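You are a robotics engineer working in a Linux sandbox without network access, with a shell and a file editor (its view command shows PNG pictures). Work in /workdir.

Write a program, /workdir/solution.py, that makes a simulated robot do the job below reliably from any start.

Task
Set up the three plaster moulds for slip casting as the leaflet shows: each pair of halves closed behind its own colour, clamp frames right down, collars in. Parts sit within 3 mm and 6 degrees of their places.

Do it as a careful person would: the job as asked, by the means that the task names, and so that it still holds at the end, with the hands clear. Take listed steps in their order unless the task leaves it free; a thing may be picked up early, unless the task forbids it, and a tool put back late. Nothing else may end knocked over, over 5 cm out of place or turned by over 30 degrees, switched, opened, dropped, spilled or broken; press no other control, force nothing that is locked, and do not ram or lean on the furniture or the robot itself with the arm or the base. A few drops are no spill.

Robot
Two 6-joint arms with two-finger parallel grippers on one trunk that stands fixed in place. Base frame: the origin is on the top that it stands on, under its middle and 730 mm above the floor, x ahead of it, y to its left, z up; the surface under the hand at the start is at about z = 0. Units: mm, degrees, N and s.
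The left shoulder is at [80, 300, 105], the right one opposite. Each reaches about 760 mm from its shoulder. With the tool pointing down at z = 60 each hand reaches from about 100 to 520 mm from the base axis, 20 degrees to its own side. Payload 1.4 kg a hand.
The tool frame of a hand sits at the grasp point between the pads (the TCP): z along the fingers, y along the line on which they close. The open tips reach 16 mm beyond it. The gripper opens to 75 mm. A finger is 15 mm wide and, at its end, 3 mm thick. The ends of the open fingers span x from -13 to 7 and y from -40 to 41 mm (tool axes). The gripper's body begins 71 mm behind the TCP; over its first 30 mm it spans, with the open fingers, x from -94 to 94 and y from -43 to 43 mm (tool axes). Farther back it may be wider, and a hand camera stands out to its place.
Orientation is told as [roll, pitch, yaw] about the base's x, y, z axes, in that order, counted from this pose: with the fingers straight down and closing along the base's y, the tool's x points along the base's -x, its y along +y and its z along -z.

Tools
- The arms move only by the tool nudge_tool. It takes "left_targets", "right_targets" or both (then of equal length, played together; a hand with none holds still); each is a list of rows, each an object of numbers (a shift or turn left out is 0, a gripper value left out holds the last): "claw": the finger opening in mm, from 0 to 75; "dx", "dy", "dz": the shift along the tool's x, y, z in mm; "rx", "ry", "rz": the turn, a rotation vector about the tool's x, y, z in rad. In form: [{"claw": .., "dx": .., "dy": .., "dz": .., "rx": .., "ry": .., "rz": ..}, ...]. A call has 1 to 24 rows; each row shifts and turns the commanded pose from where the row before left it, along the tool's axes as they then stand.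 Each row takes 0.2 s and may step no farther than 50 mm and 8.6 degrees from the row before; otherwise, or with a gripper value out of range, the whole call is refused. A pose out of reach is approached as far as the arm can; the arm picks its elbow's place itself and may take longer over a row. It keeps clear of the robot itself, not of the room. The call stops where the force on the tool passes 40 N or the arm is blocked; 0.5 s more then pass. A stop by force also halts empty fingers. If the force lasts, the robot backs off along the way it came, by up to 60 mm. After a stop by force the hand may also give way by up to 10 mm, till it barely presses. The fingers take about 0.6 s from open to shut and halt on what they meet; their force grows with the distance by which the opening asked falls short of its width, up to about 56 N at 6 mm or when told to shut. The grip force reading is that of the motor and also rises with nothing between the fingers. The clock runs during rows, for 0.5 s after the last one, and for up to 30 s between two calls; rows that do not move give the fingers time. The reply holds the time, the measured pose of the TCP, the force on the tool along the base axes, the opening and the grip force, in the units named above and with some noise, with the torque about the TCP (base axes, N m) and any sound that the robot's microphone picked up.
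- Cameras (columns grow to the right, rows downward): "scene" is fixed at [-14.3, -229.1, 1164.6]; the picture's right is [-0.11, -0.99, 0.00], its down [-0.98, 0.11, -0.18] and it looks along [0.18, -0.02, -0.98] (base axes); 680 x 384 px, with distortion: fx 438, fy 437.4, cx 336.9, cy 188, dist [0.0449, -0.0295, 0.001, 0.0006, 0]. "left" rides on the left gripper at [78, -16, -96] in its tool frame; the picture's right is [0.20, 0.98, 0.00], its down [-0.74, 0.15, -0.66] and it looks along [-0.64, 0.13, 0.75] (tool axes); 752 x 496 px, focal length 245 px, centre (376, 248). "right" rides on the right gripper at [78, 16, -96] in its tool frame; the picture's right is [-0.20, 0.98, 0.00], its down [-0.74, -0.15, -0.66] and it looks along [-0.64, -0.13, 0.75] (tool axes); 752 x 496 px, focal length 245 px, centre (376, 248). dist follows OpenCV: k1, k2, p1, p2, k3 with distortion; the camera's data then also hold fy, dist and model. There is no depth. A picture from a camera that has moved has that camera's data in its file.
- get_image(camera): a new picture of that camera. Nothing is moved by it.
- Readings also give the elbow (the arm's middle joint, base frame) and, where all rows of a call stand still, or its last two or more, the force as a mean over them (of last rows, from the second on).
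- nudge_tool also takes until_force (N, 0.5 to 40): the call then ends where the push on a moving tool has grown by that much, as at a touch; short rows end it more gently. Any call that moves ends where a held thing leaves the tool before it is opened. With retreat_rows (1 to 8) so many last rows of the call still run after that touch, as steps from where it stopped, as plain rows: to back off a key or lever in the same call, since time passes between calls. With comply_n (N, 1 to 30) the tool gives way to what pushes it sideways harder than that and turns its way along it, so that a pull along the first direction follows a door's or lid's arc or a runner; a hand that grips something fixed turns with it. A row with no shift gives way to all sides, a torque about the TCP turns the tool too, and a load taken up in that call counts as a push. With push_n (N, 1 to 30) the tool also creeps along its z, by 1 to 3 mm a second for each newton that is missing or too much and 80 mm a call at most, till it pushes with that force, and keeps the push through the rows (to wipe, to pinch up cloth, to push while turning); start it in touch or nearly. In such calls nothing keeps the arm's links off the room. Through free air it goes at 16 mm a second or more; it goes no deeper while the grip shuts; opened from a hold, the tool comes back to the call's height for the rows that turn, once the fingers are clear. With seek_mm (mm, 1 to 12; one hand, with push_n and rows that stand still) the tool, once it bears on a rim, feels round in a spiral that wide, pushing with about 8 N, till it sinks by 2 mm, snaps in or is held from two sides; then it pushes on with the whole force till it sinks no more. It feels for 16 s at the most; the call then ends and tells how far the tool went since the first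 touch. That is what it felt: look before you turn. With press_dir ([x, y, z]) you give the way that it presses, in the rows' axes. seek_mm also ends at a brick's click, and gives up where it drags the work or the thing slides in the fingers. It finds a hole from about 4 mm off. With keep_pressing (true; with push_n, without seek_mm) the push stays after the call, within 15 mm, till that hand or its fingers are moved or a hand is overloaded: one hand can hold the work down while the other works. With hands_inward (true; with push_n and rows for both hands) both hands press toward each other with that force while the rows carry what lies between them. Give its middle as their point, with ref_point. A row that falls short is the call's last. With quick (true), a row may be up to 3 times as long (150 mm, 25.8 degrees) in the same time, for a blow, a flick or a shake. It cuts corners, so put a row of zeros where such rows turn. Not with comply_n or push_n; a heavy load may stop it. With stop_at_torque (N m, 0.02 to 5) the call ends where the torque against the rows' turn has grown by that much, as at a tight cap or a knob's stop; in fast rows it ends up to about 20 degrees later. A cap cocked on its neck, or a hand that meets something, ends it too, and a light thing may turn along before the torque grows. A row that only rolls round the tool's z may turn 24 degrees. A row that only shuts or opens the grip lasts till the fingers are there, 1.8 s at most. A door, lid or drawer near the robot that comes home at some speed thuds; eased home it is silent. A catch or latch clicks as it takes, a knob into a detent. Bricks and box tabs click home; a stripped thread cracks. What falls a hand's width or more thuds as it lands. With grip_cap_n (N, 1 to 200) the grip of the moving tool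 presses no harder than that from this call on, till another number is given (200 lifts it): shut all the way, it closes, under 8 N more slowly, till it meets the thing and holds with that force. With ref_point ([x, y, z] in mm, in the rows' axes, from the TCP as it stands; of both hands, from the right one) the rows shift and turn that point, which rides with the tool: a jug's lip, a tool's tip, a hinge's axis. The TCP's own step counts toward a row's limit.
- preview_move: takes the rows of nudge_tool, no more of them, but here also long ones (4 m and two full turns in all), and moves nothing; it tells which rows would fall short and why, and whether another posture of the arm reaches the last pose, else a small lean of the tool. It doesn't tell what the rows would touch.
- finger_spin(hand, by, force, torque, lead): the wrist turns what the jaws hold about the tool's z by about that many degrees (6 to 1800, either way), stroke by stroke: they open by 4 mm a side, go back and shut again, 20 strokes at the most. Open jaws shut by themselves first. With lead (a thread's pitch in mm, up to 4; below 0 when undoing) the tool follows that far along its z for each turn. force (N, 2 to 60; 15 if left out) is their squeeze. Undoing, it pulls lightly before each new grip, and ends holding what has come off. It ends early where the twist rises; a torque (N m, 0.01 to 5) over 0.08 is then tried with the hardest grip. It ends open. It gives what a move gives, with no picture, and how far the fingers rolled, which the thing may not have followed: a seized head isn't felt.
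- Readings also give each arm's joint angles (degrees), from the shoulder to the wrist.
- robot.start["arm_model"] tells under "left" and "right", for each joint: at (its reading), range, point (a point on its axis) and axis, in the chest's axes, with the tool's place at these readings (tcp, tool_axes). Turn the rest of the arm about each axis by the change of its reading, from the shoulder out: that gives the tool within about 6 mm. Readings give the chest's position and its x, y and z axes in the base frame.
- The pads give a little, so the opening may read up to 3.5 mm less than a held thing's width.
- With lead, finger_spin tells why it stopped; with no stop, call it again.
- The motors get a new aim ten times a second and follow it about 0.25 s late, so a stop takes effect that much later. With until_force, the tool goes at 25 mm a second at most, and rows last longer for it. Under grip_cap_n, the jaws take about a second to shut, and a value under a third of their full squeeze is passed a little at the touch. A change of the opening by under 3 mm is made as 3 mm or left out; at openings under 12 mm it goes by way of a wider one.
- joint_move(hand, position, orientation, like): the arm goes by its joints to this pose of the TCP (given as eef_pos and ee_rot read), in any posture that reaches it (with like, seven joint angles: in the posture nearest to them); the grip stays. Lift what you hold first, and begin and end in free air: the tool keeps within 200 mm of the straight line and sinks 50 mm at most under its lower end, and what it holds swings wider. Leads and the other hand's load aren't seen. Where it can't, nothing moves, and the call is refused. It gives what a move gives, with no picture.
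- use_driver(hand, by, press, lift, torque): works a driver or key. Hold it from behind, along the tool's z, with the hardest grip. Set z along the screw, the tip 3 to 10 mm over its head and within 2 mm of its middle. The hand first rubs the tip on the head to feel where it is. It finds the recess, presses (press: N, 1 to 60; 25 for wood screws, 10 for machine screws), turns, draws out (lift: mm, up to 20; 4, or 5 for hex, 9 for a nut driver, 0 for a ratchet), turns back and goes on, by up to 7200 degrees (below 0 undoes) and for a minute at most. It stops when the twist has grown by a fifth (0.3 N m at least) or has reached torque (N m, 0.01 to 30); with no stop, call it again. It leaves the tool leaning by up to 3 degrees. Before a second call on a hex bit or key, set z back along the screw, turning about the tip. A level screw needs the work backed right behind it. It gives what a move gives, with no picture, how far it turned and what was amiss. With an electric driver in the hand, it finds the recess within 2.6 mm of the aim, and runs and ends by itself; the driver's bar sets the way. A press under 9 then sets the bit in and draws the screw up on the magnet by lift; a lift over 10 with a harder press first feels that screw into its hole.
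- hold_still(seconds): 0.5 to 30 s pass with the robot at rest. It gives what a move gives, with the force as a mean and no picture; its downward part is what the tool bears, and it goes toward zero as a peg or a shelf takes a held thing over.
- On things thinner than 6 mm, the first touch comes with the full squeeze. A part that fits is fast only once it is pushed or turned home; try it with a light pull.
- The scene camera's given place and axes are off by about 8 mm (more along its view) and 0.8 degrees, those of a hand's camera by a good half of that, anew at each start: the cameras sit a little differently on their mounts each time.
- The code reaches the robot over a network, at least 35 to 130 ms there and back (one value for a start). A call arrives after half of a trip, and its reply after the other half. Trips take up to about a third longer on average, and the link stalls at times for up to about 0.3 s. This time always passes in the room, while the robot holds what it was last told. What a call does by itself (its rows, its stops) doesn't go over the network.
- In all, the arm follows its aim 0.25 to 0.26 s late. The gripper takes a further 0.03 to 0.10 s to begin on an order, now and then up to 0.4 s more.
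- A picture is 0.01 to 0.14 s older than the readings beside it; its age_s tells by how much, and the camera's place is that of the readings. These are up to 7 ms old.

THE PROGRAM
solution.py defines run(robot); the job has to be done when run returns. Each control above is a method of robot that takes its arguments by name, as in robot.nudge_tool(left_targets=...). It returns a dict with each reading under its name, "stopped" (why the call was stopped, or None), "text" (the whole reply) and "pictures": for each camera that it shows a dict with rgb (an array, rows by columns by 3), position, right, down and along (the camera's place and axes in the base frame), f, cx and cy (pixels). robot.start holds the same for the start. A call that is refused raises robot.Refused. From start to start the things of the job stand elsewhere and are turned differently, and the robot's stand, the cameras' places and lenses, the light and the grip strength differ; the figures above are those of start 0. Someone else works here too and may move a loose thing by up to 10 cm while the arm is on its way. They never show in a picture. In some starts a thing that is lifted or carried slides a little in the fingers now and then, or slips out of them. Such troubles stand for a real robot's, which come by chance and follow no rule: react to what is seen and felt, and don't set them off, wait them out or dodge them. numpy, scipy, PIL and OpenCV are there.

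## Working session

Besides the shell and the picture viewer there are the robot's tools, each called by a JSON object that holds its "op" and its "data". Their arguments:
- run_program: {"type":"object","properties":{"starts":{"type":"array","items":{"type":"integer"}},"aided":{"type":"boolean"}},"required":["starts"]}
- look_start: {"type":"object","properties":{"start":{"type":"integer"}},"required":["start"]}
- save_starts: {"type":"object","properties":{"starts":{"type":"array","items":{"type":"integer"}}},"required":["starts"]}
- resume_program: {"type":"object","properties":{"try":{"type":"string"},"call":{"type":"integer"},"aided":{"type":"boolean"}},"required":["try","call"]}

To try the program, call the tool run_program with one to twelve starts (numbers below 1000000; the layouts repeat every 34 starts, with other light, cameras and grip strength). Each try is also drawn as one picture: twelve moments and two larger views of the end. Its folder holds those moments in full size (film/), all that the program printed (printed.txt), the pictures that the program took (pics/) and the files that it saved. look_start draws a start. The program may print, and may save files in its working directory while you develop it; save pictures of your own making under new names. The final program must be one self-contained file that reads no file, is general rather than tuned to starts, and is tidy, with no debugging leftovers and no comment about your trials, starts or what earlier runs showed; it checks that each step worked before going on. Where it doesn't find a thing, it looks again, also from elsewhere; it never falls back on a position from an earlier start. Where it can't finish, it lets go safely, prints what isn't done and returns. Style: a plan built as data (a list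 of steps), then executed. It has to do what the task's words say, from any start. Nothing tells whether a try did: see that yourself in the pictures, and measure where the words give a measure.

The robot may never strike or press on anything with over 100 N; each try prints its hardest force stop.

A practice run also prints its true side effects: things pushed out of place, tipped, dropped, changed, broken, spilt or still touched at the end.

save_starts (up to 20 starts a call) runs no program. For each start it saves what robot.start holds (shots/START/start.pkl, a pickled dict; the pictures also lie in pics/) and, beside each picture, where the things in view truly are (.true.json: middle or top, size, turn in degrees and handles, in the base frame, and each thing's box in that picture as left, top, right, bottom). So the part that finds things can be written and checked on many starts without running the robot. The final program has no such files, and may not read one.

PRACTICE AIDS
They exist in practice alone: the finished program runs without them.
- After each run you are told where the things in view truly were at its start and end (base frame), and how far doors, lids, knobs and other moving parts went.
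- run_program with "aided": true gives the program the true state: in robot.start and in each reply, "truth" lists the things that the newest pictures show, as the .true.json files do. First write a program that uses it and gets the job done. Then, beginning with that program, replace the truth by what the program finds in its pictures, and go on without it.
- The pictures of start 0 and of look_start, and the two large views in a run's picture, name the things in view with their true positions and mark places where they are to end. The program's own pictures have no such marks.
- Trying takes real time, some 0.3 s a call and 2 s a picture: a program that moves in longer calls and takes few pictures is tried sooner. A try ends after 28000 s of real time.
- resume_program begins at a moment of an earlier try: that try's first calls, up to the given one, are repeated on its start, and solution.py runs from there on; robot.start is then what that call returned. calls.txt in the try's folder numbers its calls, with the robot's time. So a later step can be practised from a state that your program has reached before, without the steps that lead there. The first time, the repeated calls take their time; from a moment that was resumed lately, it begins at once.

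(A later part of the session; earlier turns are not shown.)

```bash
cd /workdir && cat src/h_steps.py && cat src/g_plan.py
```

```text
# ---------------------------------------------------------------- the plan

@dataclass(frozen=True)
class Step:
    """One part to be put in its place on the bed; without a part, a last look at a mould."""
    stage: str
    colour: str
    shape: Shape = None
    height: float = 0.0       # of its place over the bed's underside
    fits: str = ""            # the earlier stage that it is lined up with
    give: float = 0.0         # how far it may be set off from that part, toward its place on the bed
    turned: bool = False
    depth: float = 0.0        # how far it sinks into or over what takes it
    play: float = np.inf      # how far it can lie to the side in there
    slide: float = 0.0        # how far it is slid along the bed
    gap: float = 0.0          # and how much of that way is left for when the pair is closed

    @property
    def place(self):
        return pose((POCKETS[self.colour], 0, self.height), turns(2, math.pi * self.turned))

    @property
    def pairs(self):
        return self.shape in PAIR_SHAPES.values()

    def __str__(self):
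        return f"{self.stage} of the {self.colour} mould"


def leaflet_steps():
    """The leaflet's steps in their order; within each, the three moulds may be served in any order."""
    base = FLOOR + FOOT
    return [
        [Step("foot", c, FOOT_SHAPE, FLOOR, depth=6, play=1) for c in POCKETS],
        [Step("left half", c, HALF_SHAPES[c], base, "foot", 0.7, slide=8, gap=0.9) for c in POCKETS],
        [Step("right half", c, HALF_SHAPES[c], base, "left half", turned=True, slide=9, gap=2.4) for c in POCKETS],
        [Step("closed pair", c, PAIR_SHAPES[c], base, "foot", 1.0) for c in POCKETS],
        [Step("frame", c, FRAME_SHAPE, base + HEIGHTS[c] - SHOULDER, "closed pair", 0.3, depth=SHOULDER, play=0.75)
         for c in POCKETS],
        [Step("collar", c, COLLAR_SHAPE, base + HEIGHTS[c] - SPIGOT, "closed pair", 0.5, depth=SPIGOT, play=1)
         for c in POCKETS],
        [Step("check", c) for c in POCKETS],
    ]


def ending(router, step, goal, mould):
    """The ways to hold the part as it goes into its place; mould holds the parts already there."""
    terrain = Terrain(router.sight, [*router.thing.members, *mould])
    ways = (-step.gap, 0, 0), (-step.gap - step.slide, 0, step.depth)
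    costs = np.maximum(*(router.costs(goal @ pose(way), terrain) for way in ways))
    top = step.shape.outline[:, 2].max()
    for g, grip in enumerate(router.grips):
        lean = angle(grip.pose[:3, 2], -Z)
        costs[:, :, g] += np.inf if lean > 41 * DEG or grip.cost >= FETCH else (lean / (25 * DEG)) ** 2
        if step.turned:
            beside, above = overhang(grip, step.shape, top - SHOULDER + 1), overhang(grip, step.shape, top)
            costs[:, :, g] += np.inf if beside > 4.5 else 1.5 * max(0, beside + 1.5) + (above > -1)
    return Holds(goal, costs)


# ---------------------------------------------------------------- grips, obstacles and routes

BITE = np.array([0, 0, 10.0])     # the point between the fingertips that a grip is aimed by (tool axes)


def surface(solids, spacing):
    """Points that cover the surfaces of convex solids."""
    points = []
    for corners in solids:
        for a, b, c in corners[ConvexHull(corners).simplices]:
            count = math.ceil(2 * max(norm(a - b), norm(a - c), norm(b - c)) / spacing)
            i, j = np.triu_indices(count + 1)
            points.append(a + np.outer(i / count, b - a) + np.outer(1 - j / count, c - a))
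    points = np.vstack([*solids, *points])
    firsts = np.unique(np.round(points / spacing), axis=0, return_index=True)[1]
    return np.unique(np.vstack([*solids, points[firsts]]), axis=0)


@functools.cache
def hand_points(opening):
    """Points on the fingers, the gripper's body, its motor and its camera (tool axes)."""
    solids = gripper_solids(opening)
    body = [box((-88, 11), (-48, 48), (-106, -68)), box((8, 93), (-30, 30), (-125, -81)),
            drum([(36, -215), (36, -106)], 8) - 45 * X]
    return np.vstack([surface(solids[0:10:5], 5), surface(solids[1:5] + solids[6:10], 13), surface(body, 20)])


@functools.cache
def shape_points(shape):
    return surface(shape.corners, 9)


FETCH = 2.0                       # the cost of a grip that will do to fetch a thing, but not to fit it


@dataclass(eq=False)
class Grip:
    pose: np.ndarray          # the tool in the thing's axes
    width: float
    cost: float

    @property
    def opening(self):
        return self.width + 15


def grip_at(point, lean, flip, width, cost=0.0, across=Y, up=Z):
    """The fingers close across one of the thing's axes; the hand comes from another and leans about the first."""
    turn = np.column_stack([np.cross(across, up), across, up]) @ turns(1, lean * DEG) @ TOOL_DOWN
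    turn = turn @ turns(2, flip * math.pi)
    return Grip(pose(np.asarray(point, float) - turn @ BITE, turn), width, cost)


def half_grips(height):
    found, step = [], height - SHOULDER
    for lean, flip in itertools.product(range(-180, 180, 10), (0, 1)):
        if abs(lean) <= 50:
            found += [grip_at((x, 0, step - 8), lean, flip, 56, cost) for x, cost in ((-14, 0), (-19, 0.2))]
        if abs(lean) >= 40:
            found.append(grip_at((-14 + 3 * np.sign(lean), 0, step - 9), lean, flip, 56, 0.1))
        if abs(lean) in (0, 30, 50, 60, 90, 120, 140):
            cost = 0.6 if 50 <= abs(lean) <= 60 else FETCH
            found.append(grip_at((-12.5 + np.sign(lean), 0, height - 10), lean, flip, 50, cost))
    for side, flip, lean in itertools.product((-1, 1), (0, 1), range(-40, 41, 20)):
        found.append(grip_at((-12.5, 17 * side, height - 11), lean, flip, 25, FETCH, -X))
        found += [grip_at((x, 19 * side, height / 2), lean, flip, height, FETCH, Z, up)
                  for x, up in ((-11, X), (-15, -X)) if height < 60]
    return found + [grip_at((-14, 22 * side, step - 9), lean * side, side < 0, 30, FETCH, -X)
                    for side in (-1, 1) for lean in (42, 46, 50, 70, 90)]


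@functools.cache
def grips(shape):
    top, leans = shape.outline[:, 2].max(), range(-40, 41, 10)
    if shape in PAIR_SHAPES.values():
        return [grip_at((0, 0, top - 10), lean, flip, 50, across=-X) for lean in leans for flip in (0, 1)]
    if shape in HALF_SHAPES.values():
        return half_grips(top)
    width, heights, middle, offsets = {FOOT_SHAPE: (56, (15, 18), 7, (-17, 17)),
                                       FRAME_SHAPE: (58, (9.5, 13), 8, (-17, 17)),
                                       COLLAR_SHAPE: (42, (17, 20), 14, ())}[shape]
    found = [grip_at((0, 0, height + abs(lean) / 12), lean, 0, width, cost)
             for lean in leans for height, cost in zip(heights, (0, 0.8))]
    found += [grip_at((x, 0, heights[0] + abs(lean) / 12 - 2), lean, 0, width, FETCH)
              for lean in range(-60, 61, 15) for x in offsets]
    steep = [side * lean for side in (-1, 1) for lean in (45, 50, 70, 90, 110, 130, 135, 140, 160)] + [180]
    return found + [grip_at((0, 0, heights[0] if abs(lean) < 60 else middle), lean, 0, width, 0.5) for lean in steep]


def overhang(grip, shape, below):
    """How far the fingers stand out over a half's parting face, below some height."""
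    points = apply(grip.pose, hand_points(grip.width))
    return points[points[:, 2] < below, 0].max(initial=-99)


def raster(solids, step, heights):
    """Raises a height map to the tops of convex solids."""
    for corners in solids:
        planes = ConvexHull(corners).equations
        low = np.maximum((corners.min(0)[:2] - CORNER) // step, 0).astype(int)
        high = np.minimum((corners.max(0)[:2] - CORNER) // step + 2, heights.shape).astype(int)
        if (high > low).all():
            cells = CORNER + step * (low + np.moveaxis(np.indices(high - low), 0, -1))
            slope = np.where(np.abs(planes[:, 2]) < 1e-4, 1e-4, planes[:, 2])
            levels = -(cells @ planes[:, :2].T + planes[:, 3] - 0.5) / slope
            top, bottom = levels[..., slope > 0].min(-1), levels[..., slope < 0].max(-1)
            patch = heights[low[0]:high[0], low[1]:high[1]]
            np.maximum(patch, np.where(top >= bottom, top, 0), out=patch)
    return heights


class Terrain:
    """Height maps of what the hand has to keep clear of, each with a wider margin than the one before."""
    STEP, MARGINS, COSTS = 2.0, (0, 2, 6, 12), (np.inf, 9.0, 3.0, 0.6, 0.0)

    def __init__(self, sight, without=(), resting_arm=None):
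        def heights(solids):
            return raster(solids, self.STEP, np.zeros(EXTENT * int(CELL / self.STEP), np.float32))

        def placed(things):
            return [apply(thing.pose, corners) for thing in things for corners in thing.shape.corners]

        things = [thing for thing in sight.world.things if thing not in without and not thing.absent]
        floors = [thing for thing in things if thing.shape in (BOARD_SHAPE, BED_SHAPE)]
        self.floor = heights(placed(floors) + [base_solids(arm.linkage)[1] for arm in sight.world.arms])
        self.parts = heights(placed(set(things) - set(floors) - {sight.leaflet}))
        fixed = placed([sight.leaflet]) + TRUNK + [base_solids(arm.linkage)[0] for arm in sight.world.arms]
        if resting_arm:
            fixed += robot_solids(resting_arm.linkage, resting_arm.q)
            fixed.append(apply(sight.world.tool(resting_arm), box((-95, 95), (-65, 65), (-130, 16))))
        fixed = grown(heights(fixed), 4)
        cloth = cv2.resize(sight.cloth, self.floor.shape[::-1], interpolation=cv2.INTER_NEAREST)
        self.maps = []
        for margin in self.MARGINS:
            solid = np.maximum(grown(np.maximum(self.parts, fixed), margin // 2), grown(cloth, min(6, 2 * margin - 12)))
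            self.maps.append(np.maximum(grown(self.floor, 1) + 0.5 + margin / 8, solid + margin * (solid > 0)))
        self.wide = grown(self.maps[1], 18)

    def at(self, heights, points):
        cells = np.clip((points[..., :2] - CORNER) / self.STEP + 0.5, 0, np.array(heights.shape) - 1).astype(int)
        return heights[cells[..., 0], cells[..., 1]]

    def cost(self, tools, points):
        """For each pose of the tool, the cost of how near the points (tool axes) come to anything."""
        there = points @ tools[:, :3, :3].transpose(0, 2, 1) + tools[:, None, :3, 3]
        return np.take(self.COSTS, sum((there[..., 2] > self.at(heights, there)).all(1) for heights in self.maps))

    def spares_arm(self, linkage, postures):
        """Whether the forearm stays clear in each posture."""
        points = linkage.chain(postures)[0]
        there = np.linspace(points[:, 1], points[:, 2], 7, axis=1)
        return (there[..., 2] - 38 > self.at(self.wide, there)).all(1)


def grown(heights, cells):
    return cv2.dilate(heights, disc(cells)) if cells >= 0 else cv2.erode(heights, disc(-cells))


def upward(tools):
    """The way that comes nearest to straight up and still runs along the pads."""
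    closing = tools[..., :3, 1]
    return unit(Z - closing * closing[..., 2:])


def raised(tools, by):
    higher = tools.copy()
    higher[..., :3, 3] += upward(tools) * by
    return higher


def reading(world, arm, tools):
    """About the postures in which the arm truly takes these poses."""
    offsets, _, stand = world.errors[arm.hand][:3]
    return arm.linkage.solve(pose(arm.linkage.base) @ inv(stepped(pose(arm.linkage.base), stand)) @ tools) - offsets


def headroom(world, arm, postures, points):
    """In each posture, how far the points (tool axes) are read to stay from the trunk and from the arms' stands."""
    tools = arm.linkage.tool(postures)
    there, gaps = points @ tools[:, :3, :3].transpose(0, 2, 1) + tools[:, None, :3, 3], []
    for base, plate in [(0 * X, 0), *((other.linkage.base, 80) for other in world.arms)]:
        x, y, z = np.moveaxis(there - base, -1, 0)
        gaps.append(np.sqrt(x ** 2 + y ** 2 + np.maximum(0, z - 122) ** 2) - 18)
        gaps.append(np.sqrt(x ** 2 + np.maximum(0, np.abs(y) - plate) ** 2 + np.maximum(0, z - 24) ** 2))
    return np.min(gaps, (0, 2))


def shunning(arm, tools):
    """The cost of poses like those that did not work out."""
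    return sum(2.5 * (((tools[:, :3, :3] * tool[:3, :3]).sum((1, 2)) > 1 + 2 * math.cos(13 * DEG))
                      & (np.linalg.norm(tools[:, :3, 3] - tool[:3, 3], axis=1) < 15)) for tool in arm.shunned)


def reach_cost(world, arm, tools, rise):
    """How awkward it is for an arm to take these poses and to rise from them; half of the rise is a must."""
    low, high = reading(world, arm, tools), reading(world, arm, raised(tools, rise))
    room, spare = arm.linkage.room(low) / DEG, arm.linkage.room(high) / DEG + 2
    with np.errstate(invalid="ignore"):
        cost = (1 + tools[..., 2, 2]) * 5 + np.maximum(0, 12 - np.minimum(room, spare)) / 6 + np.maximum(0, 4 - spare)
        return np.where((room > 4) & (room + spare > 8), cost + np.maximum(0, 2.2 - low[..., 2] / (20 * DEG)), np.inf)


@dataclass
class Move:
    """One pick and the placement that follows it."""
    arm: Arm
    grip: Grip
    twin: np.ndarray          # which of the thing's like sides the grip is counted from
    goal: np.ndarray          # where the thing ends, counted from that side
    final: bool
    cost: float


@dataclass
class Holds:
    """The ways to hold a thing at a place."""
    place: np.ndarray
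    costs: np.ndarray         # by arm, side and grip
    vetted: set = field(default_factory=set)


class Router:
    """Finds the cheapest chain of grips that takes a thing to a goal, setting it down on the way if need be.

    A daring one lets the hand come very near to other things, and sets a thing down as aslant as it lies.
    """
    RELAY = 4.0

    def __init__(self, sight, thing, risk, daring=False):
        self.sight, self.world, self.thing, self.shape = sight, sight.world, thing, thing.shape
        self.risk, self.daring = risk, daring
        self.terrain, self.grips = Terrain(sight, thing.members), grips(thing.shape)
        self.twins = thing.shape.twins[::2 if len(thing.shape.twins) > 4 else 1]
        self.sides = self.twins[:, None] @ np.array([grip.pose for grip in self.grips])
        self.rise = 30 + self.shape.radius / 2
        points = apply(thing.pose, shape_points(thing.shape))
        sunk = np.clip((self.terrain.at(self.terrain.floor, points) - points[:, 2]).max() - 0.5, 0, 8)
        self.first = Holds(thing.pose, self.costs(shifted(thing.pose, sunk * Z), self.terrain))
        self.stops = None

    def reach(self, places, open_=True):
        """Costs by place, arm, side and grip, as far as the arms' reach goes."""
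        tools = places[:, None, None] @ self.sides
        own = np.array([grip.cost for grip in self.grips])
        costs = np.full((len(places), 2) + self.sides.shape[:2], np.inf)
        for i, arm in enumerate(self.world.arms):
            near = (tools[..., 2, 2] < -0.45) & (np.linalg.norm(tools[..., :3, 3] - arm.linkage.base, axis=-1) < 640)
            costs[:, i][near & open_] = reach_cost(self.world, arm, tools[near & open_], self.rise)
        return costs + own / 2

    def costs(self, place, terrain, least=15):
        """Costs by arm, side and grip of holding the thing at a place, with some headroom at least."""
        costs = self.reach(place[None])[0]
        for g in np.flatnonzero(np.isfinite(costs).any((0, 1))):
            tools, points = place @ self.sides[:, g], hand_points(self.grips[g].opening)
            nearness = np.maximum(terrain.cost(tools, points), terrain.cost(raised(tools, 25), points))
            costs[:, :, g] += np.where(nearness <= terrain.COSTS[2 - self.daring], nearness, np.inf)
        for own, arm in zip(costs, self.world.arms):
            open_ = np.isfinite(own)
            tools = place @ self.sides[open_]
            postures = reading(self.world, arm, tools)
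            gaps = headroom(self.world, arm, postures, hand_points(70)[::3])
            own[open_] += np.where(terrain.spares_arm(arm.linkage, postures) & (gaps > least),
                                   np.maximum(0, 70 - gaps) / 8 + shunning(arm, tools), np.inf)
        return costs

    def lay_out_stops(self):
        """Poses in which the thing could be set down on free, level ground: as it lies now, or more upright."""
        terrain, shape = self.terrain, self.shape
        spots = np.column_stack([GRID[::7, ::7].reshape(-1, 2), np.zeros(GRID[::7, ::7].size // 2)])
        depth = on_board(self.sight.board.pose, spots)
        spots[:, 2] = BOARD * (depth > 0)
        taken = grown(np.maximum(terrain.floor, terrain.maps[1] - 2), int(shape.radius / 2) + 6)
        spots = spots[(terrain.at(taken, spots) < spots[:, 2] + 1.5) & (np.abs(depth) > shape.radius) & (depth > -130)
                      & (spots[:, 0] > 90) & (np.hypot(spots[:, 0], spots[:, 1]) > 170)
                      & np.all([np.linalg.norm(spots - arm.linkage.base, axis=1) > 160 for arm in self.world.arms], 0)]
        now, stops, table = shape.up(self.thing.pose), [], []
        ups = [up for up in shape.ups + shape.tumbles
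               if up[2] > now[2] + 0.1 or (self.twins[:, :3, :3] @ up @ now).max() > 0.96]
        for up in ups + [self.thing.pose[2, :3]] * self.daring:
            for yaw in range(0, 360 // len(self.twins) if abs(up[2]) > 0.99 else 360, 20):
                place = resting(shape, up, yaw * DEG)
                lowest = [[(hand_points(grip.width) @ tool[2, :3]).min() + tool[2, 3] for grip, tool in zip(self.grips, side)]
                          for side in place @ self.sides]
                stops.append(np.array([shifted(place, spot) for spot in spots]).reshape(-1, 4, 4))
                table.append(self.reach(stops[-1], np.array(lowest) > 0.8).min(2).reshape(-1, 2 * len(self.grips)))
        self.stops, self.table, self.checked = np.vstack(stops), np.vstack(table), {}
        self.detours = np.linalg.norm(self.stops[:, :2, 3] - self.thing.pose[:2, 3], axis=1) / 1000

    def vet(self, holds, hold):
        """Adds the risk of meeting the robot's own body to a hold's cost, once; tells whether there is any."""
        i, g = divmod(hold, len(self.grips))
        index = i, holds.costs[i, :, g].argmin(), g
        if index in holds.vetted:
            return False
        holds.vetted.add(index)
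        risk = self.risk(self.world.arms[i], holds.place @ self.sides[index[1:]], self.grips[g].opening)
        holds.costs[index] += risk
        return risk > 0

    def cheapest(self, last):
        """The cheapest chain of holds and stops, and its cost."""
        start, end = self.first.costs.min(1).ravel(), last.costs.min(1).ravel()
        if (start + end).min() <= start.min() + end.min() + self.RELAY:
            return [int((start + end).argmin())], (start + end).min()
        if self.stops is None:
            self.lay_out_stops()
        return self.search(start, end)

    def route(self, last):
        """The first move of the cheapest chain that ends with one of these holds; None if there is none."""
        while True:
            chain, cost = self.cheapest(last)
            if not np.isfinite(cost):
                return None
            if not (self.vet(self.first, chain[0]) or self.vet(last, chain[-1])):
                break
        i, g = divmod(chain[0], len(self.grips))
        end = last if len(chain) == 1 else self.checked[chain[1]]
        return Move(self.world.arms[i], self.grips[g], self.twins[self.first.costs[i, :, g].argmin()],
                    end.place @ self.twins[end.costs[i, :, g].argmin()], len(chain) == 1, float(cost))

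    def stop(self, index):
        return Holds(self.stops[index], self.costs(self.stops[index], self.terrain, 65))

    def refuge(self, move, away=0):
        """The nearest good place, so far away at least, to set the thing down from a move's grip; or None."""
        self.lay_out_stops()
        i, g = self.world.arms.index(move.arm), self.grips.index(move.grip)
        estimates, best = self.table[:, i * len(self.grips) + g] + 3 * self.detours, (np.inf, None)
        estimates[self.detours < away / 1000] = np.inf
        for stop in np.argsort(estimates)[:40]:
            if estimates[stop] >= best[0]:
                break
            costs = self.stop(stop).costs[i, :, g] + 3 * self.detours[stop]
            if costs.min() < best[0]:
                best = costs.min(), self.stops[stop] @ self.twins[costs.argmin()]
        return best[1]

    def removal(self):
        """A move that takes the thing out of the way; None if there is none."""
        move = self.route(self.first)
        place = move and self.refuge(move, 70)
        return None if place is None else replace(move, goal=place, final=False)

    def search(self, start, end):
        """The cheapest chain of grips and stops; a stop is checked for obstacles once a chain passes it."""
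        while True:
            holds, rests = [start], []
            for _ in range(4 if len(self.stops) else 0):
                rests.append((holds[-1] + self.table).min(1) + self.detours + self.RELAY)
                holds.append((rests[-1][:, None] + self.table).min(0))
            totals = np.array(holds) + end
            count, grip = np.unravel_index(totals.argmin(), totals.shape)
            chain = [int(grip)]
            for level in reversed(range(count)):
                stop = int((rests[level] + self.table[:, chain[0]]).argmin())
                chain = [int((holds[level] + self.table[stop]).argmin()), stop] + chain
            fresh = set(chain[1::2]) - set(self.checked)
            if not fresh or not np.isfinite(totals.min()):
                return chain, totals.min()
            for stop in fresh:
                self.checked[stop] = self.stop(stop)
                self.table[stop] = self.checked[stop].costs.min(1).ravel()


def aloft(linkage, q, height, inward=1.0):
    """A posture like q, but with the hand at least so high; it leans outward as far as that needs."""
    tool, swing = linkage.tool(q), turns(2, q[0])
    place = tool[:3, 3] + Z * max(0, height - tool[2, 3])
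    out = (place - linkage.base) @ swing[:, 0]
    tries = [pose(place - swing[:, 0] * (out - min(out, max(170, out * inward)) + nearer),
                  rot(-swing[:, 1] * lean * DEG) @ tool[:3, :3])
             for nearer in (0, 40, 80, 130) for lean in (0, 5, 10, 15, 20, 25, 30, 40, 55, 70)]
    postures = linkage.solve(np.array(tries))
    return postures[np.argmax(linkage.room(postures) > 3 * DEG)]


def transits(world, terrain, arm, goal, points, lowest=0):
    """Paths to the goal posture that are safe for the points (tool axes); the low and clear ones come first."""
    linkage, error = arm.linkage, inv(arm.linkage.tool(arm.link)) @ world.tool(arm)
    ways, tight = itertools.product((1.0, 0.6), (0, 70, 95, 120, 145, 170, 200, 230, 270)), []
    for inward, height in sorted(ways, key=lambda way: way[1] < lowest):
        path = [aloft(linkage, q, height, inward) for q in (arm.link, goal) if height] + [goal]
        if inward < 1:
            path = [aloft(linkage, arm.link, height), *path[:-1], aloft(linkage, goal, height), goal]
        knots = [arm.link, *path]
        postures = np.vstack([np.linspace(a, b, 2 + int(np.abs(b - a).max() / (3 * DEG))) for a, b in zip(knots, knots[1:])])
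        if all(linkage.room(q) > 0 for q in path) and terrain.spares_arm(linkage, postures).all():
            tools = linkage.tool(postures) @ error
            ends = np.minimum(*(np.linalg.norm(tools[:, :3, 3] - tools[i, :3, 3], axis=1) for i in (0, -1)))
            tools[:, 2, 3] -= np.clip(ends / 4 - 2, -2, 12)
            costs = terrain.cost(tools, points)
            cost = np.where(ends < 25, np.minimum(costs, 0.1 * np.isfinite(costs) + 2 * np.isinf(costs)), costs).max()
            if cost <= 0.1:
                yield path
            elif np.isfinite(cost):
                tight.append((cost, path))
    yield from (path for _, path in sorted(tight, key=lambda option: option[0]))


def lookout(linkage, swing, out, height, lean, roll):
    """A posture high over the table; swing and roll count toward the arm's own side."""
    side = np.sign(linkage.base[1])
    turn = turns(2, side * swing * DEG)
    q = linkage.solve(pose(linkage.base + turn @ (out, 0, height), turn @ turns(1, -lean * DEG) @ TOOL_DOWN))
    return np.r_[q[:5], side * roll * DEG]


def viewpoints(world, terrain, spot, count, arms):
    """Arms and postures from which a hand camera sees a spot well, each from another side."""
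    options = []
    for arm in arms:
        family = np.array([lookout(arm.linkage, swing, out, *level, roll) for swing, out, level, roll in itertools.product(
            range(-105, 106, 15), (170, 230, 290, 350, 410), ((200, 14), (160, 8), (160, 25)), range(-110, 111, 55))])
        family = family[arm.linkage.room(family) > 3 * DEG]
        tools = arm.linkage.tool(family + world.errors[arm.hand][0])
        rays = spot - (tools @ arm.mount)[:, :3, 3]
        own = (rays[:, None] @ tools[:, :3, :3])[:, 0]
        good = (np.abs(np.arctan2(-own[:, 0], own[:, 2]) - 21 * DEG) < 9 * DEG) & (np.abs(own[:, 1]) < 0.4 * own[:, 2])
        if good.any():
            good[good] = (terrain.cost(tools[good] - 15 * np.outer(np.eye(4)[2], np.eye(4)[3]), hand_points(75)) == 0) \
                & terrain.spares_arm(arm.linkage, family[good])
        options += [(arm, q, ray) for q, ray in zip(family[good], rays[good])]
    chosen = []
    while options and len(chosen) < count:
        options.sort(key=lambda o: norm(o[2]) - 250 * min([angle(o[2], c[2]) for c in chosen] + [0.7]))
        chosen.append(options.pop(0))
    return [(arm, q) for arm, q, _ in chosen]
```

```bash
cd /workdir && cat src/e_world.py && cat src/d_arm.py
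```

```text
# ---------------------------------------------------------------- where the hands and the things truly are

def spread(place, turn):
    """A pose's covariance from its standard deviations in mm and in degrees."""
    return np.diag(np.r_[np.broadcast_to(place, 3), np.broadcast_to(turn, 3) * DEG] ** 2)


def in_axes(frame):
    """Maps a step in the outer axes to the same step in the frame's axes."""
    return np.kron(np.eye(2), frame[:3, :3].T)


# An arm's errors: joint offsets, joint play, its stand, its hand, and a rest that changes with the posture.
ERROR_MEANS = np.array([np.array([0, 0.5, 0, 0, 0, 0]) * DEG, np.array([0.1, 0.05, 0, 0.1, 0.12, 0.15]) * DEG,
                        [0, 0, 0, 0, -0.8 * DEG, 0], [-1.5, 0, 0, 0, 0, 0], np.zeros(6)])
ERROR_SIGMAS = np.array([np.array([0.8, 0.8, 2.2, 3, 1.5, 1.5]) * DEG, np.array([5, 5, 3, 15, 10, 25]) * DEG / 100,
                         [10, 3, 6, 0.4 * DEG, 0.9 * DEG, 0.3 * DEG], [1.5, 1.5, 3, *[0.3 * DEG] * 3],
                         [1.2, 1.2, 1.2, *[0.4 * DEG] * 3]])


@dataclass(eq=False)
class Thing:
    shape: Shape
    pose: np.ndarray
    slot: np.ndarray          # its rows in the world's covariance
    base: object = None       # the thing that it rides on
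    absent: bool = False      # it is not at that pose any more
    lost: bool = False        # and it has to be looked for
    misses: int = 0           # how often in a row it did not show where it should

    @property
    def centre(self):
        return apply(self.pose, self.shape.centre)

    @property
    def members(self):
        return [self]

    def lose(self):
        self.absent = self.lost = True

    def rides_on(self, other):
        return self.base is not None and (self.base is other or self.base.rides_on(other))


@dataclass(eq=False)
class Couple:
    """Two halves that stand face to face, and are to be taken as a pair."""
    shape: Shape
    members: list

    @property
    def pose(self):
        left, right = self.members
        return stepped(left.pose, offset(left.pose, right.pose @ pose(turn=turns(2, math.pi))) / 2)

    centre = Thing.centre


class World:
    """A Kalman filter over the errors of both arms and the poses of all things."""

    def __init__(self, arms):
        self.arms, self.things = arms, []
        self.errors = {arm.hand: ERROR_MEANS.copy() for arm in arms}
        self.slots = {arm.hand: i * 30 + np.arange(30) for i, arm in enumerate(arms)}
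        self.last_postures = {arm.hand: arm.q for arm in arms}
        self.covariance = np.diag(np.tile(ERROR_SIGMAS.ravel() ** 2, len(arms)))

    def add(self, shape, place, doubt, base=None):
        size = len(self.covariance)
        self.covariance = np.pad(self.covariance, (0, 6))
        self.things.append(Thing(shape, place, size + np.arange(6)))
        self.put(self.things[-1], place, doubt, base)
        return self.things[-1]

    def put(self, thing, place, doubt, base=None):
        """Gives a thing a new pose, whose doubt is its own or comes on top of that of the thing that it rides on."""
        thing.pose, thing.base, thing.absent, thing.lost, thing.misses = place, base, False, False, 0
        self.covariance[thing.slot], self.covariance[:, thing.slot] = 0, 0
        if base:
            arm = lever(place[:3, 3] - base.pose[:3, 3])
            self.covariance[thing.slot] = arm @ self.covariance[base.slot]
            self.covariance[:, thing.slot] = self.covariance[:, base.slot] @ arm.T
        self.covariance[np.ix_(thing.slot, thing.slot)] += doubt

    def loosen(self, thing, doubt):
        """Allows that a thing has been moved, with all that rides on it."""
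        things = [thing, *(other for other in self.things if other.rides_on(thing))]
        rows = np.concatenate([other.slot for other in things])
        spreading = np.vstack([lever(other.pose[:3, 3] - thing.pose[:3, 3]) for other in things])
        self.covariance[np.ix_(rows, rows)] += spreading @ doubt @ spreading.T

    def tool(self, arm, q=None):
        """The tool's true pose now, or in another posture with the play in its middle."""
        offsets, play, stand, hand, rest = self.errors[arm.hand]
        plain = arm.linkage.tool((arm.q - play * arm.lash if q is None else q) + offsets)
        return stepped(plain, lever(plain[:3, 3] - arm.linkage.base) @ stand + in_axes(plain).T @ hand + rest)

    def camera(self, arm):
        return self.tool(arm) @ arm.mount

    def posture(self, arm, goal, frame=np.eye(4), slack=None):
        """The posture that truly brings a frame that rides on the tool to the goal.

        Given some slack, the big joints, which move by jerks, stay at rest where the others will do.
        """
        offsets = self.errors[arm.hand][0]
        fresh = arm.linkage.solve(goal @ inv(frame)) - offsets
        tries = [] if slack is None else [(arm.link, [3, 4, 5]), (arm.link, [1, 3, 4, 5])]
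        weights = np.ones(6) if slack is None else 1 / slack
        for q, joints in [*tries, (fresh if np.isfinite(fresh).all() else arm.link, list(range(6)))]:
            q = q.copy()
            for _ in range(5):
                tool = self.tool(arm, q)
                error = weights * offset(tool @ frame, goal)
                slopes = weights[:, None] * (lever(tool[:3, :3] @ frame[:3, 3]) @ arm.linkage.jacobian(q + offsets))
                q[joints] += np.linalg.lstsq(slopes[:, joints], error, rcond=None)[0].clip(-0.3, 0.3)
            if np.abs(error).max() < 0.75 and arm.linkage.room(q) > 2 * DEG:
                break
        return q

    def advance(self, arm):
        """Lets the part of the arm's error that can't be foreseen fade as the arm moves."""
        travel = np.abs(arm.q - self.last_postures[arm.hand])
        self.last_postures[arm.hand] = arm.q
        kept, rows = math.exp(-travel.sum() / (40 * DEG) - 0.004), self.slots[arm.hand][24:]
        self.errors[arm.hand][4] *= kept
        self.covariance[rows] *= kept
        self.covariance[:, rows] *= kept
        loose = arm.linkage.jacobian(arm.q) * np.minimum(travel + 0.03 * DEG, 0.6 * ERROR_MEANS[1])
        self.covariance[np.ix_(rows, rows)] += (1 - kept ** 2) * np.diag(ERROR_SIGMAS[4] ** 2) + loose @ loose.T

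    def sight(self, arm, thing):
        """The thing's expected pose in the camera, its slopes against the filter's state, and its covariance."""
        tool, joints = self.tool(arm), arm.linkage.jacobian(arm.q)
        own = np.hstack([joints, -joints * arm.lash, lever(tool[:3, 3] - arm.linkage.base), in_axes(tool).T, np.eye(6)])
        camera = tool @ arm.mount
        slopes = np.zeros((6, len(self.covariance)))
        slopes[:, thing.slot] = in_axes(camera)
        slopes[:, self.slots[arm.hand]] = -in_axes(camera) @ lever(thing.pose[:3, 3] - tool[:3, 3]) @ own
        seen = inv(camera) @ thing.pose
        blur = spread(0.1 + norm(seen[:3, 3]) ** 2 / 150000, 0.15 if thing.shape.radius > 100 else 0.5)
        return seen, slopes, slopes @ self.covariance @ slopes.T + blur

    def observe(self, arm, thing, fit):
        """Takes in a fit; one that the filter would not have believed counts less."""
        seen, slopes, doubt = self.sight(arm, thing)
        pull = fit.pull - fit.info @ offset(fit.seen, seen)
        force = np.linalg.solve(np.eye(6) + fit.info @ doubt, pull)
        doubt = doubt * max(1.0, force @ doubt @ force / 25)
        gain = self.covariance @ slopes.T @ np.linalg.inv(np.eye(6) + fit.info @ doubt)
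        change = gain @ pull
        self.covariance -= gain @ fit.info @ slopes @ self.covariance
        self.covariance = (self.covariance + self.covariance.T) / 2
        for other in self.arms:
            self.errors[other.hand] += change[self.slots[other.hand]].reshape(5, 6)
            other.play = self.errors[other.hand][1].clip(0.03 * DEG, DEG)
        for other in self.things:
            other.pose = stepped(other.pose, change[other.slot])


# ---------------------------------------------------------------- the arms

JOINTS = [0, 1, 3, 4, 5, 6]
ZERO = np.array([0, 0, 0, 0, 90, 0]) * DEG
STRETCHED = 24 * DEG              # with the elbow any straighter, the arm can't be trusted to go where it is told
LEAST_REVERSAL = np.array([0.1, 0.15, 0.15, 0.1, 0.12, 0.3]) * DEG
SHYNESS = np.array([0, 0, 0, 0.08, 0.12, 0.08]) * DEG     # a wrist joint that turns back had better fall short


def turns(axis, angles):
    """Rotation matrices about one of the base axes, for an array of angles."""
    c, s = np.cos(angles), np.sin(angles)
    i, j = (axis + 1) % 3, (axis + 2) % 3
    matrices = np.zeros(np.shape(angles) + (3, 3))
    matrices[..., axis, axis] = 1
    matrices[..., i, i], matrices[..., j, j], matrices[..., j, i], matrices[..., i, j] = c, c, s, -s
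    return matrices


class Linkage:
    """An arm's geometry. Its joints: swing, shoulder, elbow, wrist pitch, wrist tilt and roll."""

    def __init__(self, model, chest):
        points, axes = np.array(model["point"])[JOINTS] + chest, np.array(model["axis"])[JOINTS]
        tool = np.array(model["tool_axes"]).T
        mirror = np.sign(axes[0, 2])
        self.signs = np.array([mirror, 1, 1, 1, mirror, mirror])
        q = self.joints(model["at"])
        self.limits = np.sort((np.array(model["range"])[JOINTS].T * DEG - ZERO) * self.signs, axis=0)
        self.limits[0, 2] = max(self.limits[0, 2], STRETCHED)
        self.base = points[0] * (1, 1, 0)
        flat = (points - self.base) @ turns(2, q[0])
        self.shoulder = flat[1] * (1, 0, 1)
        pitches = turns(1, np.cumsum(q[1:4]))
        self.links = [(flat[i + 2] - flat[i + 1]) @ pitches[i] * keep
                      for i, keep in enumerate([(0, 0, 1), (1, 0, 1), (0, 0, 1)])]
        wrist = self.base + turns(2, q[0]) @ (self.shoulder + sum(p @ link for p, link in zip(pitches, self.links)))
        self.tip = (np.array(model["tcp"]) + chest - wrist) @ tool * (1, 0, 1)

    def joints(self, reading):
        return (np.array(reading)[JOINTS] * DEG - ZERO) * self.signs

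    def chain(self, q):
        """The shoulder, elbow and two wrist points, and the tool's pose; q may hold many postures."""
        swing = turns(2, q[..., 0])
        points = [self.base + swing @ self.shoulder]
        for i, link in enumerate(self.links):
            frame = swing @ turns(1, q[..., 1:i + 2].sum(-1))
            points.append(points[-1] + frame @ link)
        tool = np.zeros(q.shape[:-1] + (4, 4))
        tool[..., :3, :3] = frame @ turns(0, q[..., 4]) @ turns(2, q[..., 5])
        tool[..., :3, 3], tool[..., 3, 3] = points[-1] + tool[..., :3, :3] @ self.tip, 1
        return np.stack(points, -2), tool

    def tool(self, q):
        return self.chain(q)[1]

    def jacobian(self, q):
        """The tool's step for a turn of each joint."""
        points, tool = self.chain(q)
        swing = turns(2, q[0])
        axes = np.array([Z, swing[:, 1], swing[:, 1], swing[:, 1], swing @ turns(1, q[1:4].sum())[:, 0], tool[:3, 2]])
        return np.vstack([np.cross(axes, tool[:3, 3] - np.vstack([self.base, points, points[-1]])).T, axes.T])

    def solve(self, tool):
        """The posture for a pose of the tool (or many); not a number where it is too far."""
        turn = tool[..., :3, :3]
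        wrist = tool[..., :3, 3] - turn @ self.tip - self.base
        swing = np.arctan2(wrist[..., 1], wrist[..., 0])
        rest = turns(2, -swing) @ turn
        pitch = np.arctan2(rest[..., 0, 2], rest[..., 2, 2]) % (2 * math.pi)
        upper, fore, last = (norm(link) for link in self.links)
        out = np.hypot(wrist[..., 0], wrist[..., 1]) - last * np.sin(pitch) - self.shoulder[0]
        up = wrist[..., 2] - last * np.cos(pitch) - self.shoulder[2]
        with np.errstate(invalid="ignore"):
            bend = np.arccos((out ** 2 + up ** 2 - upper ** 2 - fore ** 2) / (2 * upper * fore))
        shoulder = np.arctan2(out, up) - np.arctan2(fore * np.sin(bend), upper + fore * np.cos(bend))
        elbow = bend - math.atan2(self.links[1][0], self.links[1][2])
        return np.stack([swing, shoulder, elbow, pitch - shoulder - elbow, np.arcsin(-rest[..., 1, 2].clip(-1, 1)),
                         np.arctan2(rest[..., 1, 0], rest[..., 1, 1])], -1)

    def room(self, q):
        """How far a posture stays from the ends of the joints; below zero where it can't be taken."""
        return np.nan_to_num(np.minimum(q - self.limits[0], self.limits[1] - q).min(-1), nan=-1.0)


def as_rows(tools):
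    return [dict(zip(("dx", "dy", "dz", "rx", "ry", "rz"), map(float, offset(np.eye(4), inv(a) @ b))))
            for a, b in zip(tools, tools[1:])]


class Arm:
    """Drives one arm by postures, and makes up for the friction that leaves each joint short of its aim."""

    def __init__(self, robot, hand):
        self.robot, self.hand = robot, hand
        self.linkage = Linkage(robot.start["arm_model"][hand], np.array(robot.start["chest position"]))
        self.q = self.linkage.joints(robot.start[f"{hand}_joint angles"])
        self.lash, self.heading, self.play = np.zeros(6), np.zeros(6), np.full(6, 0.1 * DEG)
        self.read(robot.start)
        self.aim, self.shunned, self.risks = self.q.copy(), [], []
        self.friction = np.array([0.27, 0.97, 0.84, 0.56, 0.62, 0.52]) * DEG
        self.doubt = np.diag(np.repeat([0.6, 0.08], 6) * DEG) ** 2
        picture = Picture(robot.start["pictures"][hand])
        self.mount = find_mount(picture, hand, self.opening, inv(self.linkage.tool(self.q)) @ picture.camera)
        self.gains = find_gains(picture)

    def read(self, reply):
        self.opening, self.force, place, rpy, angles = (reply[f"{self.hand}_{name}"] for name in (
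            "grip_width", "contact_force", "eef_pos", "ee_rot", "joint angles"))
        tool = pose(place, Rotation.from_euler("xyz", rpy, degrees=True).as_matrix() @ TOOL_DOWN)
        q = self.linkage.joints(angles)
        weights = np.array([1, 1, 1, 1 / DEG, 1 / DEG, 1 / DEG]) ** 2
        slopes = self.linkage.jacobian(q)
        q += np.linalg.solve(slopes.T * weights @ slopes + np.eye(6) / DEG ** 2,
                             slopes.T * weights @ offset(self.linkage.tool(q), tool))
        self.reach(q)

    def reach(self, q):
        """Notes a new posture, and on which side of its play it leaves each joint."""
        self.lash, self.q = np.clip(self.lash + (q - self.q) / self.play, -1, 1), q

    @property
    def link(self):
        """The posture of the links, which trail their motors by the play."""
        return self.q - self.play * self.lash

    def burden(self, q):
        """By how much each joint's friction is scaled in a posture: the shoulder's grows with the reach."""
        reach = norm((self.linkage.chain(q)[0][-1] - self.linkage.base)[:2])
        return np.array([1, max(0.35, reach / 330), 1, 1, 1, 1])

    def rows(self, path, stride):
        """The rows that lead the links through the postures; the slack is taken up before the first leg.

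        Without any postures, the rows ease off, so that the arm presses on nothing.
        """
        aims, q = [self.aim], self.link
        if not path:
            aims, self.heading = list(np.linspace(self.aim, self.within(self.q), 3)), np.zeros(6)
        for goal in path:
            turning = (goal - q) * self.heading < 0
            moves = np.abs(goal - q) > np.where(turning, LEAST_REVERSAL, 0.03 * DEG)
            self.heading = np.where(moves, np.sign(goal - q), self.heading)
            lead = self.friction * self.burden(goal) + self.play - SHYNESS * turning
            lead = np.where(moves, lead * self.heading, aims[-1] - q)
            goal = np.where(moves, goal, q)
            if len(aims) == 1 and 0.4 * DEG < np.abs(q + lead - aims[-1]).max() < 4 * DEG:
                aims.append(self.within(q + 0.15 * (aims[-1] - q) + 0.85 * lead))
            start, end = aims[-1], self.within(goal + lead)
            count = 1
            while True:
                leg = np.linspace(start, end, count + 1)
                tools = self.linkage.tool(leg)
                steps = np.array([offset(a, b) for a, b in zip(tools, tools[1:])])
                excess = max(np.linalg.norm(steps[:, :3], axis=1).max() / stride,
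                             np.linalg.norm(steps[:, 3:], axis=1).max() / (8.3 * DEG))
                if excess <= 1:
                    break
                count = max(count + 1, math.ceil(count * excess))
            aims.extend(leg[1:])
            q = goal
        self.aim = aims[-1].copy()
        return as_rows(self.linkage.tool(np.array(aims)))

    def preview(self, path, claw=None):
        """What the robot says of a path of postures, without moving."""
        knots, count = [self.aim, *path], 24 // len(path)
        legs = [np.linspace(a, b, count, endpoint=False) for a, b in zip(knots, knots[1:])]
        rows = as_rows(self.linkage.tool(np.vstack([*legs, path[-1]])))
        if claw is not None:
            rows[0]["claw"] = float(claw)
        text = self.robot.preview_move(**{f"{self.hand}_targets": rows})["text"]
        if "short" in text: log("preview", text[:300])  #DEV
        return text

    def within(self, q):
        return np.clip(q, self.linkage.limits[0] + 1.5 * DEG, self.linkage.limits[1] - 1.5 * DEG)

    def learn(self, before, settled, free):
        """After a move in free air, mends the idea of the aim and of the friction by how far each joint trails."""
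        travel, linkage, burden = np.abs(self.q - before), self.linkage, self.burden(self.q)
        carry = np.eye(12)
        carry[:6, :6] = np.linalg.solve(linkage.jacobian(self.q), lever(
            linkage.tool(self.q)[:3, 3] - linkage.tool(before)[:3, 3]) @ linkage.jacobian(before))
        self.doubt = carry @ self.doubt @ carry.T + np.diag(np.repeat([1, 0.02], 6)) * DEG ** 2 * (
            0.001 + 0.015 * travel.sum())
        for joint, heading in enumerate(self.heading if free else ()):
            behind, band = self.aim[joint] - self.q[joint], self.friction[joint] * burden[joint]
            if travel[joint] < 0.25 * DEG or self.lash[joint] * heading <= 0:
                heading = np.sign(behind)
                if abs(behind) < band:
                    continue
            slope, surprise = np.kron([1, heading * burden[joint]], np.eye(6)[joint]), behind - heading * band
            noise = (0.1 * DEG + min(0.1 * DEG if settled else 0.3 * DEG, 0.02 * travel[joint])) ** 2
            self.doubt[joint, joint] += max(0, surprise ** 2 / 4 - noise - slope @ self.doubt @ slope)
            gain = self.doubt @ slope / (slope @ self.doubt @ slope + noise)
            self.aim -= gain[:6] * surprise
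            self.friction += gain[6:] * surprise
            self.doubt -= np.outer(gain, slope @ self.doubt)


def drive(paths, stride=45, claw=None, rest=0, free=True, **options):
    """Plays paths of postures, one for each arm given, at once; tells why the move was stopped, if it was."""
    before = {arm: arm.q for arm in paths}
    rows = {arm: arm.rows(path, stride) for arm, path in paths.items()}
    count = max(1, max(map(len, rows.values())) + rest)
    for own in rows.values():
        own.extend({} for _ in range(count - len(own)))
        if claw is not None:
            own[0]["claw"] = float(claw)
    robot = next(iter(paths)).robot
    for first in range(0, count, 24):
        targets = {f"{arm.hand}_targets": own[first:first + 24] for arm, own in rows.items()}
        try:
            reply = robot.nudge_tool(**targets, **options)
        except robot.Refused as refusal:
            reply = {**robot.hold_still(seconds=0.5), "stopped": f"refused ({refusal})"}
        stopped = reply["stopped"] or ("out of reach" if "out of reach" in reply["text"] else None)
        if stopped:
            break
    for arm, path in paths.items():
        for passed in path[:-1]:
            arm.reach(passed)
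        arm.read(reply)
        arm.behind = arm.aim - arm.q  #DEV
        if stopped:
            arm.aim, arm.heading = arm.q.copy(), np.zeros(6)
            arm.doubt[:6, :6] += np.eye(6) * (0.7 * DEG) ** 2
        arm.learn(before[arm], rest > 2, free and rest > 1 and not stopped and norm(arm.force) < 8)
    log_drive(paths, count, reply)  #DEV
    return stopped
```

```bash
cd /workdir && cat t_end.py && export OMP_NUM_THREADS=1 OPENBLAS_NUM_THREADS=1 && python t_end.py 020
```

```text
# t_end.py RUNprefix: true final offsets from the nominal places (bed axes; bed fitted to the feet's and the bed's own truth)
import sys,glob,pickle,numpy as np
for r in sorted(glob.glob(f'/workdir/runs/{sys.argv[1]}*')):
    d=pickle.load(open(r+'/log.pkl','rb'));T=d['truth'];last={}
    if not T or 'set up' not in open(r+'/printed.txt').read(): continue
    bed=next(t for k in sorted(T,reverse=True) for t in T[k] if t['name']=='casting bed')
    a=np.radians(bed['yaw']);R=np.array([[np.cos(a),np.sin(a),0],[-np.sin(a),np.cos(a),0],[0,0,1]])
    for n in sorted(T)[-14:]:
        for t in T[n]:
            p=R@(np.array(t['centre'])-bed['centre'])-[0,3,0];k=int(np.clip(round(p[0]/105),-1,1))
            if t['name']!='casting bed' and 'board' not in t['name'] and abs(p[0])<150 and abs(p[1])<20:
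                nm=t['name'].split()[-1];nm=nm if nm!='half' else 'LR'[int(p[0]-105*k>0)];last[k,nm]=p-[105*k+12.5*{'L':-1,'R':1}.get(nm,0),0,0]
    if len(last)<15: print(r[-12:],'only',len(last))
    s=(last[1,'foot'][2]-last[-1,'foot'][2])/210 if (1,'foot') in last and (-1,'foot') in last else 0;s*=abs(s)>.02
    yaw=np.mean([last[1,'foot'][1]-last[-1,'foot'][1]])/210 if (1,'foot') in last and (-1,'foot') in last else 0;yaw=np.clip(yaw,-.0087,.0087)
    out=[]
    for (k,nm),p in sorted(last.items()):
        e=np.array([p[0]+s*p[2],p[1]-105*k*yaw]);out.append((np.hypot(*e),'%s%s(%.1f %.1f)'%('rbg'[k+1],nm,*e)))
    print(r[-12:],'tilt %.1f'%np.degrees(s),' '.join('%s=%.1f'%(o[1],o[0]) for o in sorted(out)[::-1][:5]))
020_start137 tilt -0.0 bcollar(-2.4 -1.2)=2.7 gL(-2.5 -0.7)=2.6 rcollar(-2.3 -0.1)=2.3 gframe(-2.2 -0.1)=2.2 gcollar(-2.2 -0.1)=2.2
020_start140 tilt -0.0 gR(1.1 1.9)=2.2 gframe(-0.6 1.6)=1.7 gcollar(0.4 1.5)=1.6 rframe(-0.3 1.5)=1.6 rcollar(-0.3 1.5)=1.6
020_start141 tilt 0.0 bR(-0.5 2.2)=2.3 rcollar(-1.2 -1.8)=2.2 gcollar(0.2 2.0)=2.0 bframe(-1.3 1.3)=1.8 bfoot(-1.3 1.3)=1.8
020_start149 tilt -0.0 rcollar(-0.5 3.0)=3.1 rR(0.0 2.2)=2.2 gcollar(-0.9 1.7)=1.9 rL(-0.9 1.6)=1.8 bR(-0.2 1.6)=1.6
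020_start150 tilt -3.0 bcollar(1.3 2.9)=3.2 rR(2.5 1.4)=2.8 rcollar(2.5 0.9)=2.6 rL(1.1 1.8)=2.1 rframe(1.3 1.6)=2.0
020_start158 tilt 0.0 rcollar(0.3 -1.6)=1.6 gframe(1.2 -0.6)=1.3 gR(0.7 -1.0)=1.3 bfoot(-0.5 1.1)=1.2 gL(0.5 -1.0)=1.1
020_start163 tilt -0.0 bcollar(-1.9 -0.9)=2.1 gcollar(0.1 -1.5)=1.5 bL(-1.4 -0.5)=1.5 bframe(-0.9 -1.0)=1.3 gL(0.6 -1.1)=1.3
020_start164 tilt -3.0 rR(2.9 -0.2)=2.9 rcollar(2.7 -0.3)=2.7 bcollar(2.3 1.5)=2.7 bframe(2.3 1.3)=2.6 rframe(2.5 0.5)=2.6
```

```bash
cd /workdir && cat tr.py && cat x_dev.py && cat common.py | head -70
```

```text
# tr.py run n1,n2..: true places of things on the bed (bed axes) as last seen up to view n
import sys,glob,pickle,numpy as np
r=glob.glob(f'/workdir/runs/{sys.argv[1]}*')[0];T=pickle.load(open(r+'/log.pkl','rb'))['truth']
for n in map(int,sys.argv[2].split(',')):
    n=min(n,max(T));bed=next(t for k in range(n,-1,-1) for t in T.get(k,[]) if t['name']=='casting bed')
    a=np.radians(bed['yaw']);R=np.array([[np.cos(a),np.sin(a),0],[-np.sin(a),np.cos(a),0],[0,0,1]])
    out=[]
    for t in T[n]:
        p=R@(np.array(t['centre'])-bed['centre'])-[0,3,0]
        if t['name']!='casting bed' and 'board' not in t['name'] and (len(sys.argv)>3 or abs(p[0])<190 and abs(p[1])<70):
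            k=int(np.clip(round(p[0]/105),-1,1));per=180 if 'half' in t['name'] else 90
            out.append((k,p[2],'%s%s(%.1f %.1f z%d y%d t%d)'%('rbg'[k+1],':'+t['name'].replace('mould ','').replace(' half','').split()[-1],p[0]-105*k,p[1],t['centre'][2],(t['yaw']-bed['yaw']+per/2)%per-per/2,t.get('tilt',0))))
    print(n,'bed',bed['centre'],bed['yaw'],bed['tilt'],' '.join(o[2] for o in sorted(out)))
import pickle as _pk, time as _tm, traceback as _tb
_L=dict(f=None,views=[],n=0,scenes=[],drives=[],cap=globals().get('CAP',1750))
def show(e): return '['+' '.join('%.1f'%v for v in np.asarray(e)*[1,1,1,57.3,57.3,57.3])+']'
def log(*a):
    if _L['f']: 
        with np.printoptions(precision=2,suppress=True,linewidth=200): print(*['%.2f'%x if isinstance(x,float) else x for x in a],file=_L['f'],flush=True)
def log_drive(paths,count,r):
    import re
    t=' | '.join(l for l in r.get('text','').splitlines() if l.strip() and not re.match(r'(left_|right_|clock|chest|left joints|right joints)',l))
    if r['clock']>_L.get('cap',1e9): raise RuntimeError('clock cap')
    for a in paths:
        log('  drive',a.hand[0],count,'t%.1f'%r['clock'],'F',np.round(a.force).astype(int),'w%.1f'%a.opening,'behind',(a.behind/DEG).round(1),'h',a.heading.astype(int),t[:400] if t!=_L.get('t') else '');_L['t']=t
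        _L['drives'].append(dict(hand=a.hand,q=a.q,behind=a.behind,aim=a.aim.copy(),friction=a.friction.copy(),heading=a.heading,text=r.get('text'),clock=r['clock']))
def note_view(v,r=None):
    v.n=_L['n'];_L['n']+=1
    if r and r.get('truth'): _L.setdefault('truth',{})[v.n]=r['truth']
def log_view(v,fits,hiders):
    if not _L['f']: return
    _L['views'].append(dict(n=v.n,hand=v.hand,q=v.q,lash=v.lash,camera=v.camera,mount=v.mount,fits=[(t.shape.name,f.seen,f.support,f.length,inv(v.camera)@t.pose) for t,f in fits.items()],load=[(s.name,T) for s,T in hiders]))
    if v.n>21: log('look',v.n,' '.join('%s:%d'%(t.shape.name.replace(' half','')[:5],100*f.support) for t,f in list(fits.items())[:7]))
def log_scene(job,say=1):
    _L['scenes'].append(dict(n=_L['n'],things=[(t.shape.name,t.pose) for t in job.world.things if not t.absent],H=job.sight.cloth if say else None,errors={k:v.copy() for k,v in job.world.errors.items()}))
    if say: log('== SCENE missing',[s.name for s in job.sight.missing()])
_run=globals().get('run')
def run(robot):
    _L['f']=open('log.txt','w');t0=_tm.process_time()
    try: _run(robot)
    except Exception: log('== CRASH',_tb.format_exc());print('CRASH')
    finally:
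        log('== END cpu',_tm.process_time()-t0);_pk.dump(dict(views=_L['views'],scenes=_L['scenes'],drives=_L['drives'],truth=_L.get('truth'),start={k:v for k,v in robot.start.items() if k!='pictures'}),open('log.pkl','wb'))
exec(open('/workdir/dev.py').read())
def mk(name):
    if 'half' in name: return HALF_SHAPES[{'short':'red','mediu':'green','tall ':'blue'}[name[:5]]]
    return {'casting bed':BED_SHAPE,'mould foot':FOOT_SHAPE,'clamp frame':FRAME_SHAPE,'pouring collar':COLLAR_SHAPE,'mould parts board':BOARD_SHAPE}.get(name)
def tpose(t,s):
    c=s.centre.copy()
    if 'half' in t['name']: c[0]=-12.5
    R=rot(Z*(t['yaw']+(180 if 'half' in t['name'] else 90 if 'board' in t['name'] else 0))*DEG)
    return pose(np.array(t['centre'])-R@c,R)
class Stub:
    def __init__(s,start): s.start=start
def survey_run(r):
    d=pickle.load(open(r+'/log.pkl','rb'));st=d['start'];st['pictures']={h:loadpic(f'{r}/pics/000_{h}.png') for h in HANDS}
    fs=sorted(glob.glob(r+'/pics/*t.png'))[2:]
    return Stub(st),list(zip(fs,d['log']))
BYNAME={x.name:x for x in [*WANTED,BOARD_SHAPE,LEAFLET_SHAPE,*PAIR_SHAPES.values()]}
class Replay:
    def __init__(s,run):
        s.r=r=glob.glob(f'/workdir/runs/{run}*')[0];s.d=d=pickle.load(open(r+'/log.pkl','rb'));st=d['start'];st['pictures']={h:loadpic(f'{r}/pics/000_{h}.png') for h in HANDS}
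        s.arms=[Arm(Stub(st),h) for h in HANDS];s.V={v['n']:v for v in d['views']}
        s.fs=[f for f in sorted(glob.glob(r+'/pics/*t.png'),key=lambda f:int(os.path.basename(f).split('_')[0])) if not os.path.basename(f).startswith('000')]
    def scene(s,k):
        sc=s.d['scenes'][k];W=World(s.arms);W.errors={h:e.copy() for h,e in sc['errors'].items()};S=Sight(None,W);W.covariance*=0.02
        for n,T in sc['things']: W.add(BYNAME[n],T,spread(1,1))
        S.board,S.leaflet=W.things[:2];S.cloth=s.d['scenes'][0]['H'];return W,S
    def view(s,n,opening=75):
        v=s.V[n];a=s.arms[HANDS.index(v['hand'])];a.q,a.lash,a.opening=v['q'],v['lash'],opening;w=View(a,loadpic(s.fs[n]));w.camera=v['camera'];w.n=n;return w
def desc(shape,T): return '%s(%d,%d,%d up%s)'%(shape.name,*apply(T,shape.centre),T[2,:3].round(2))
```

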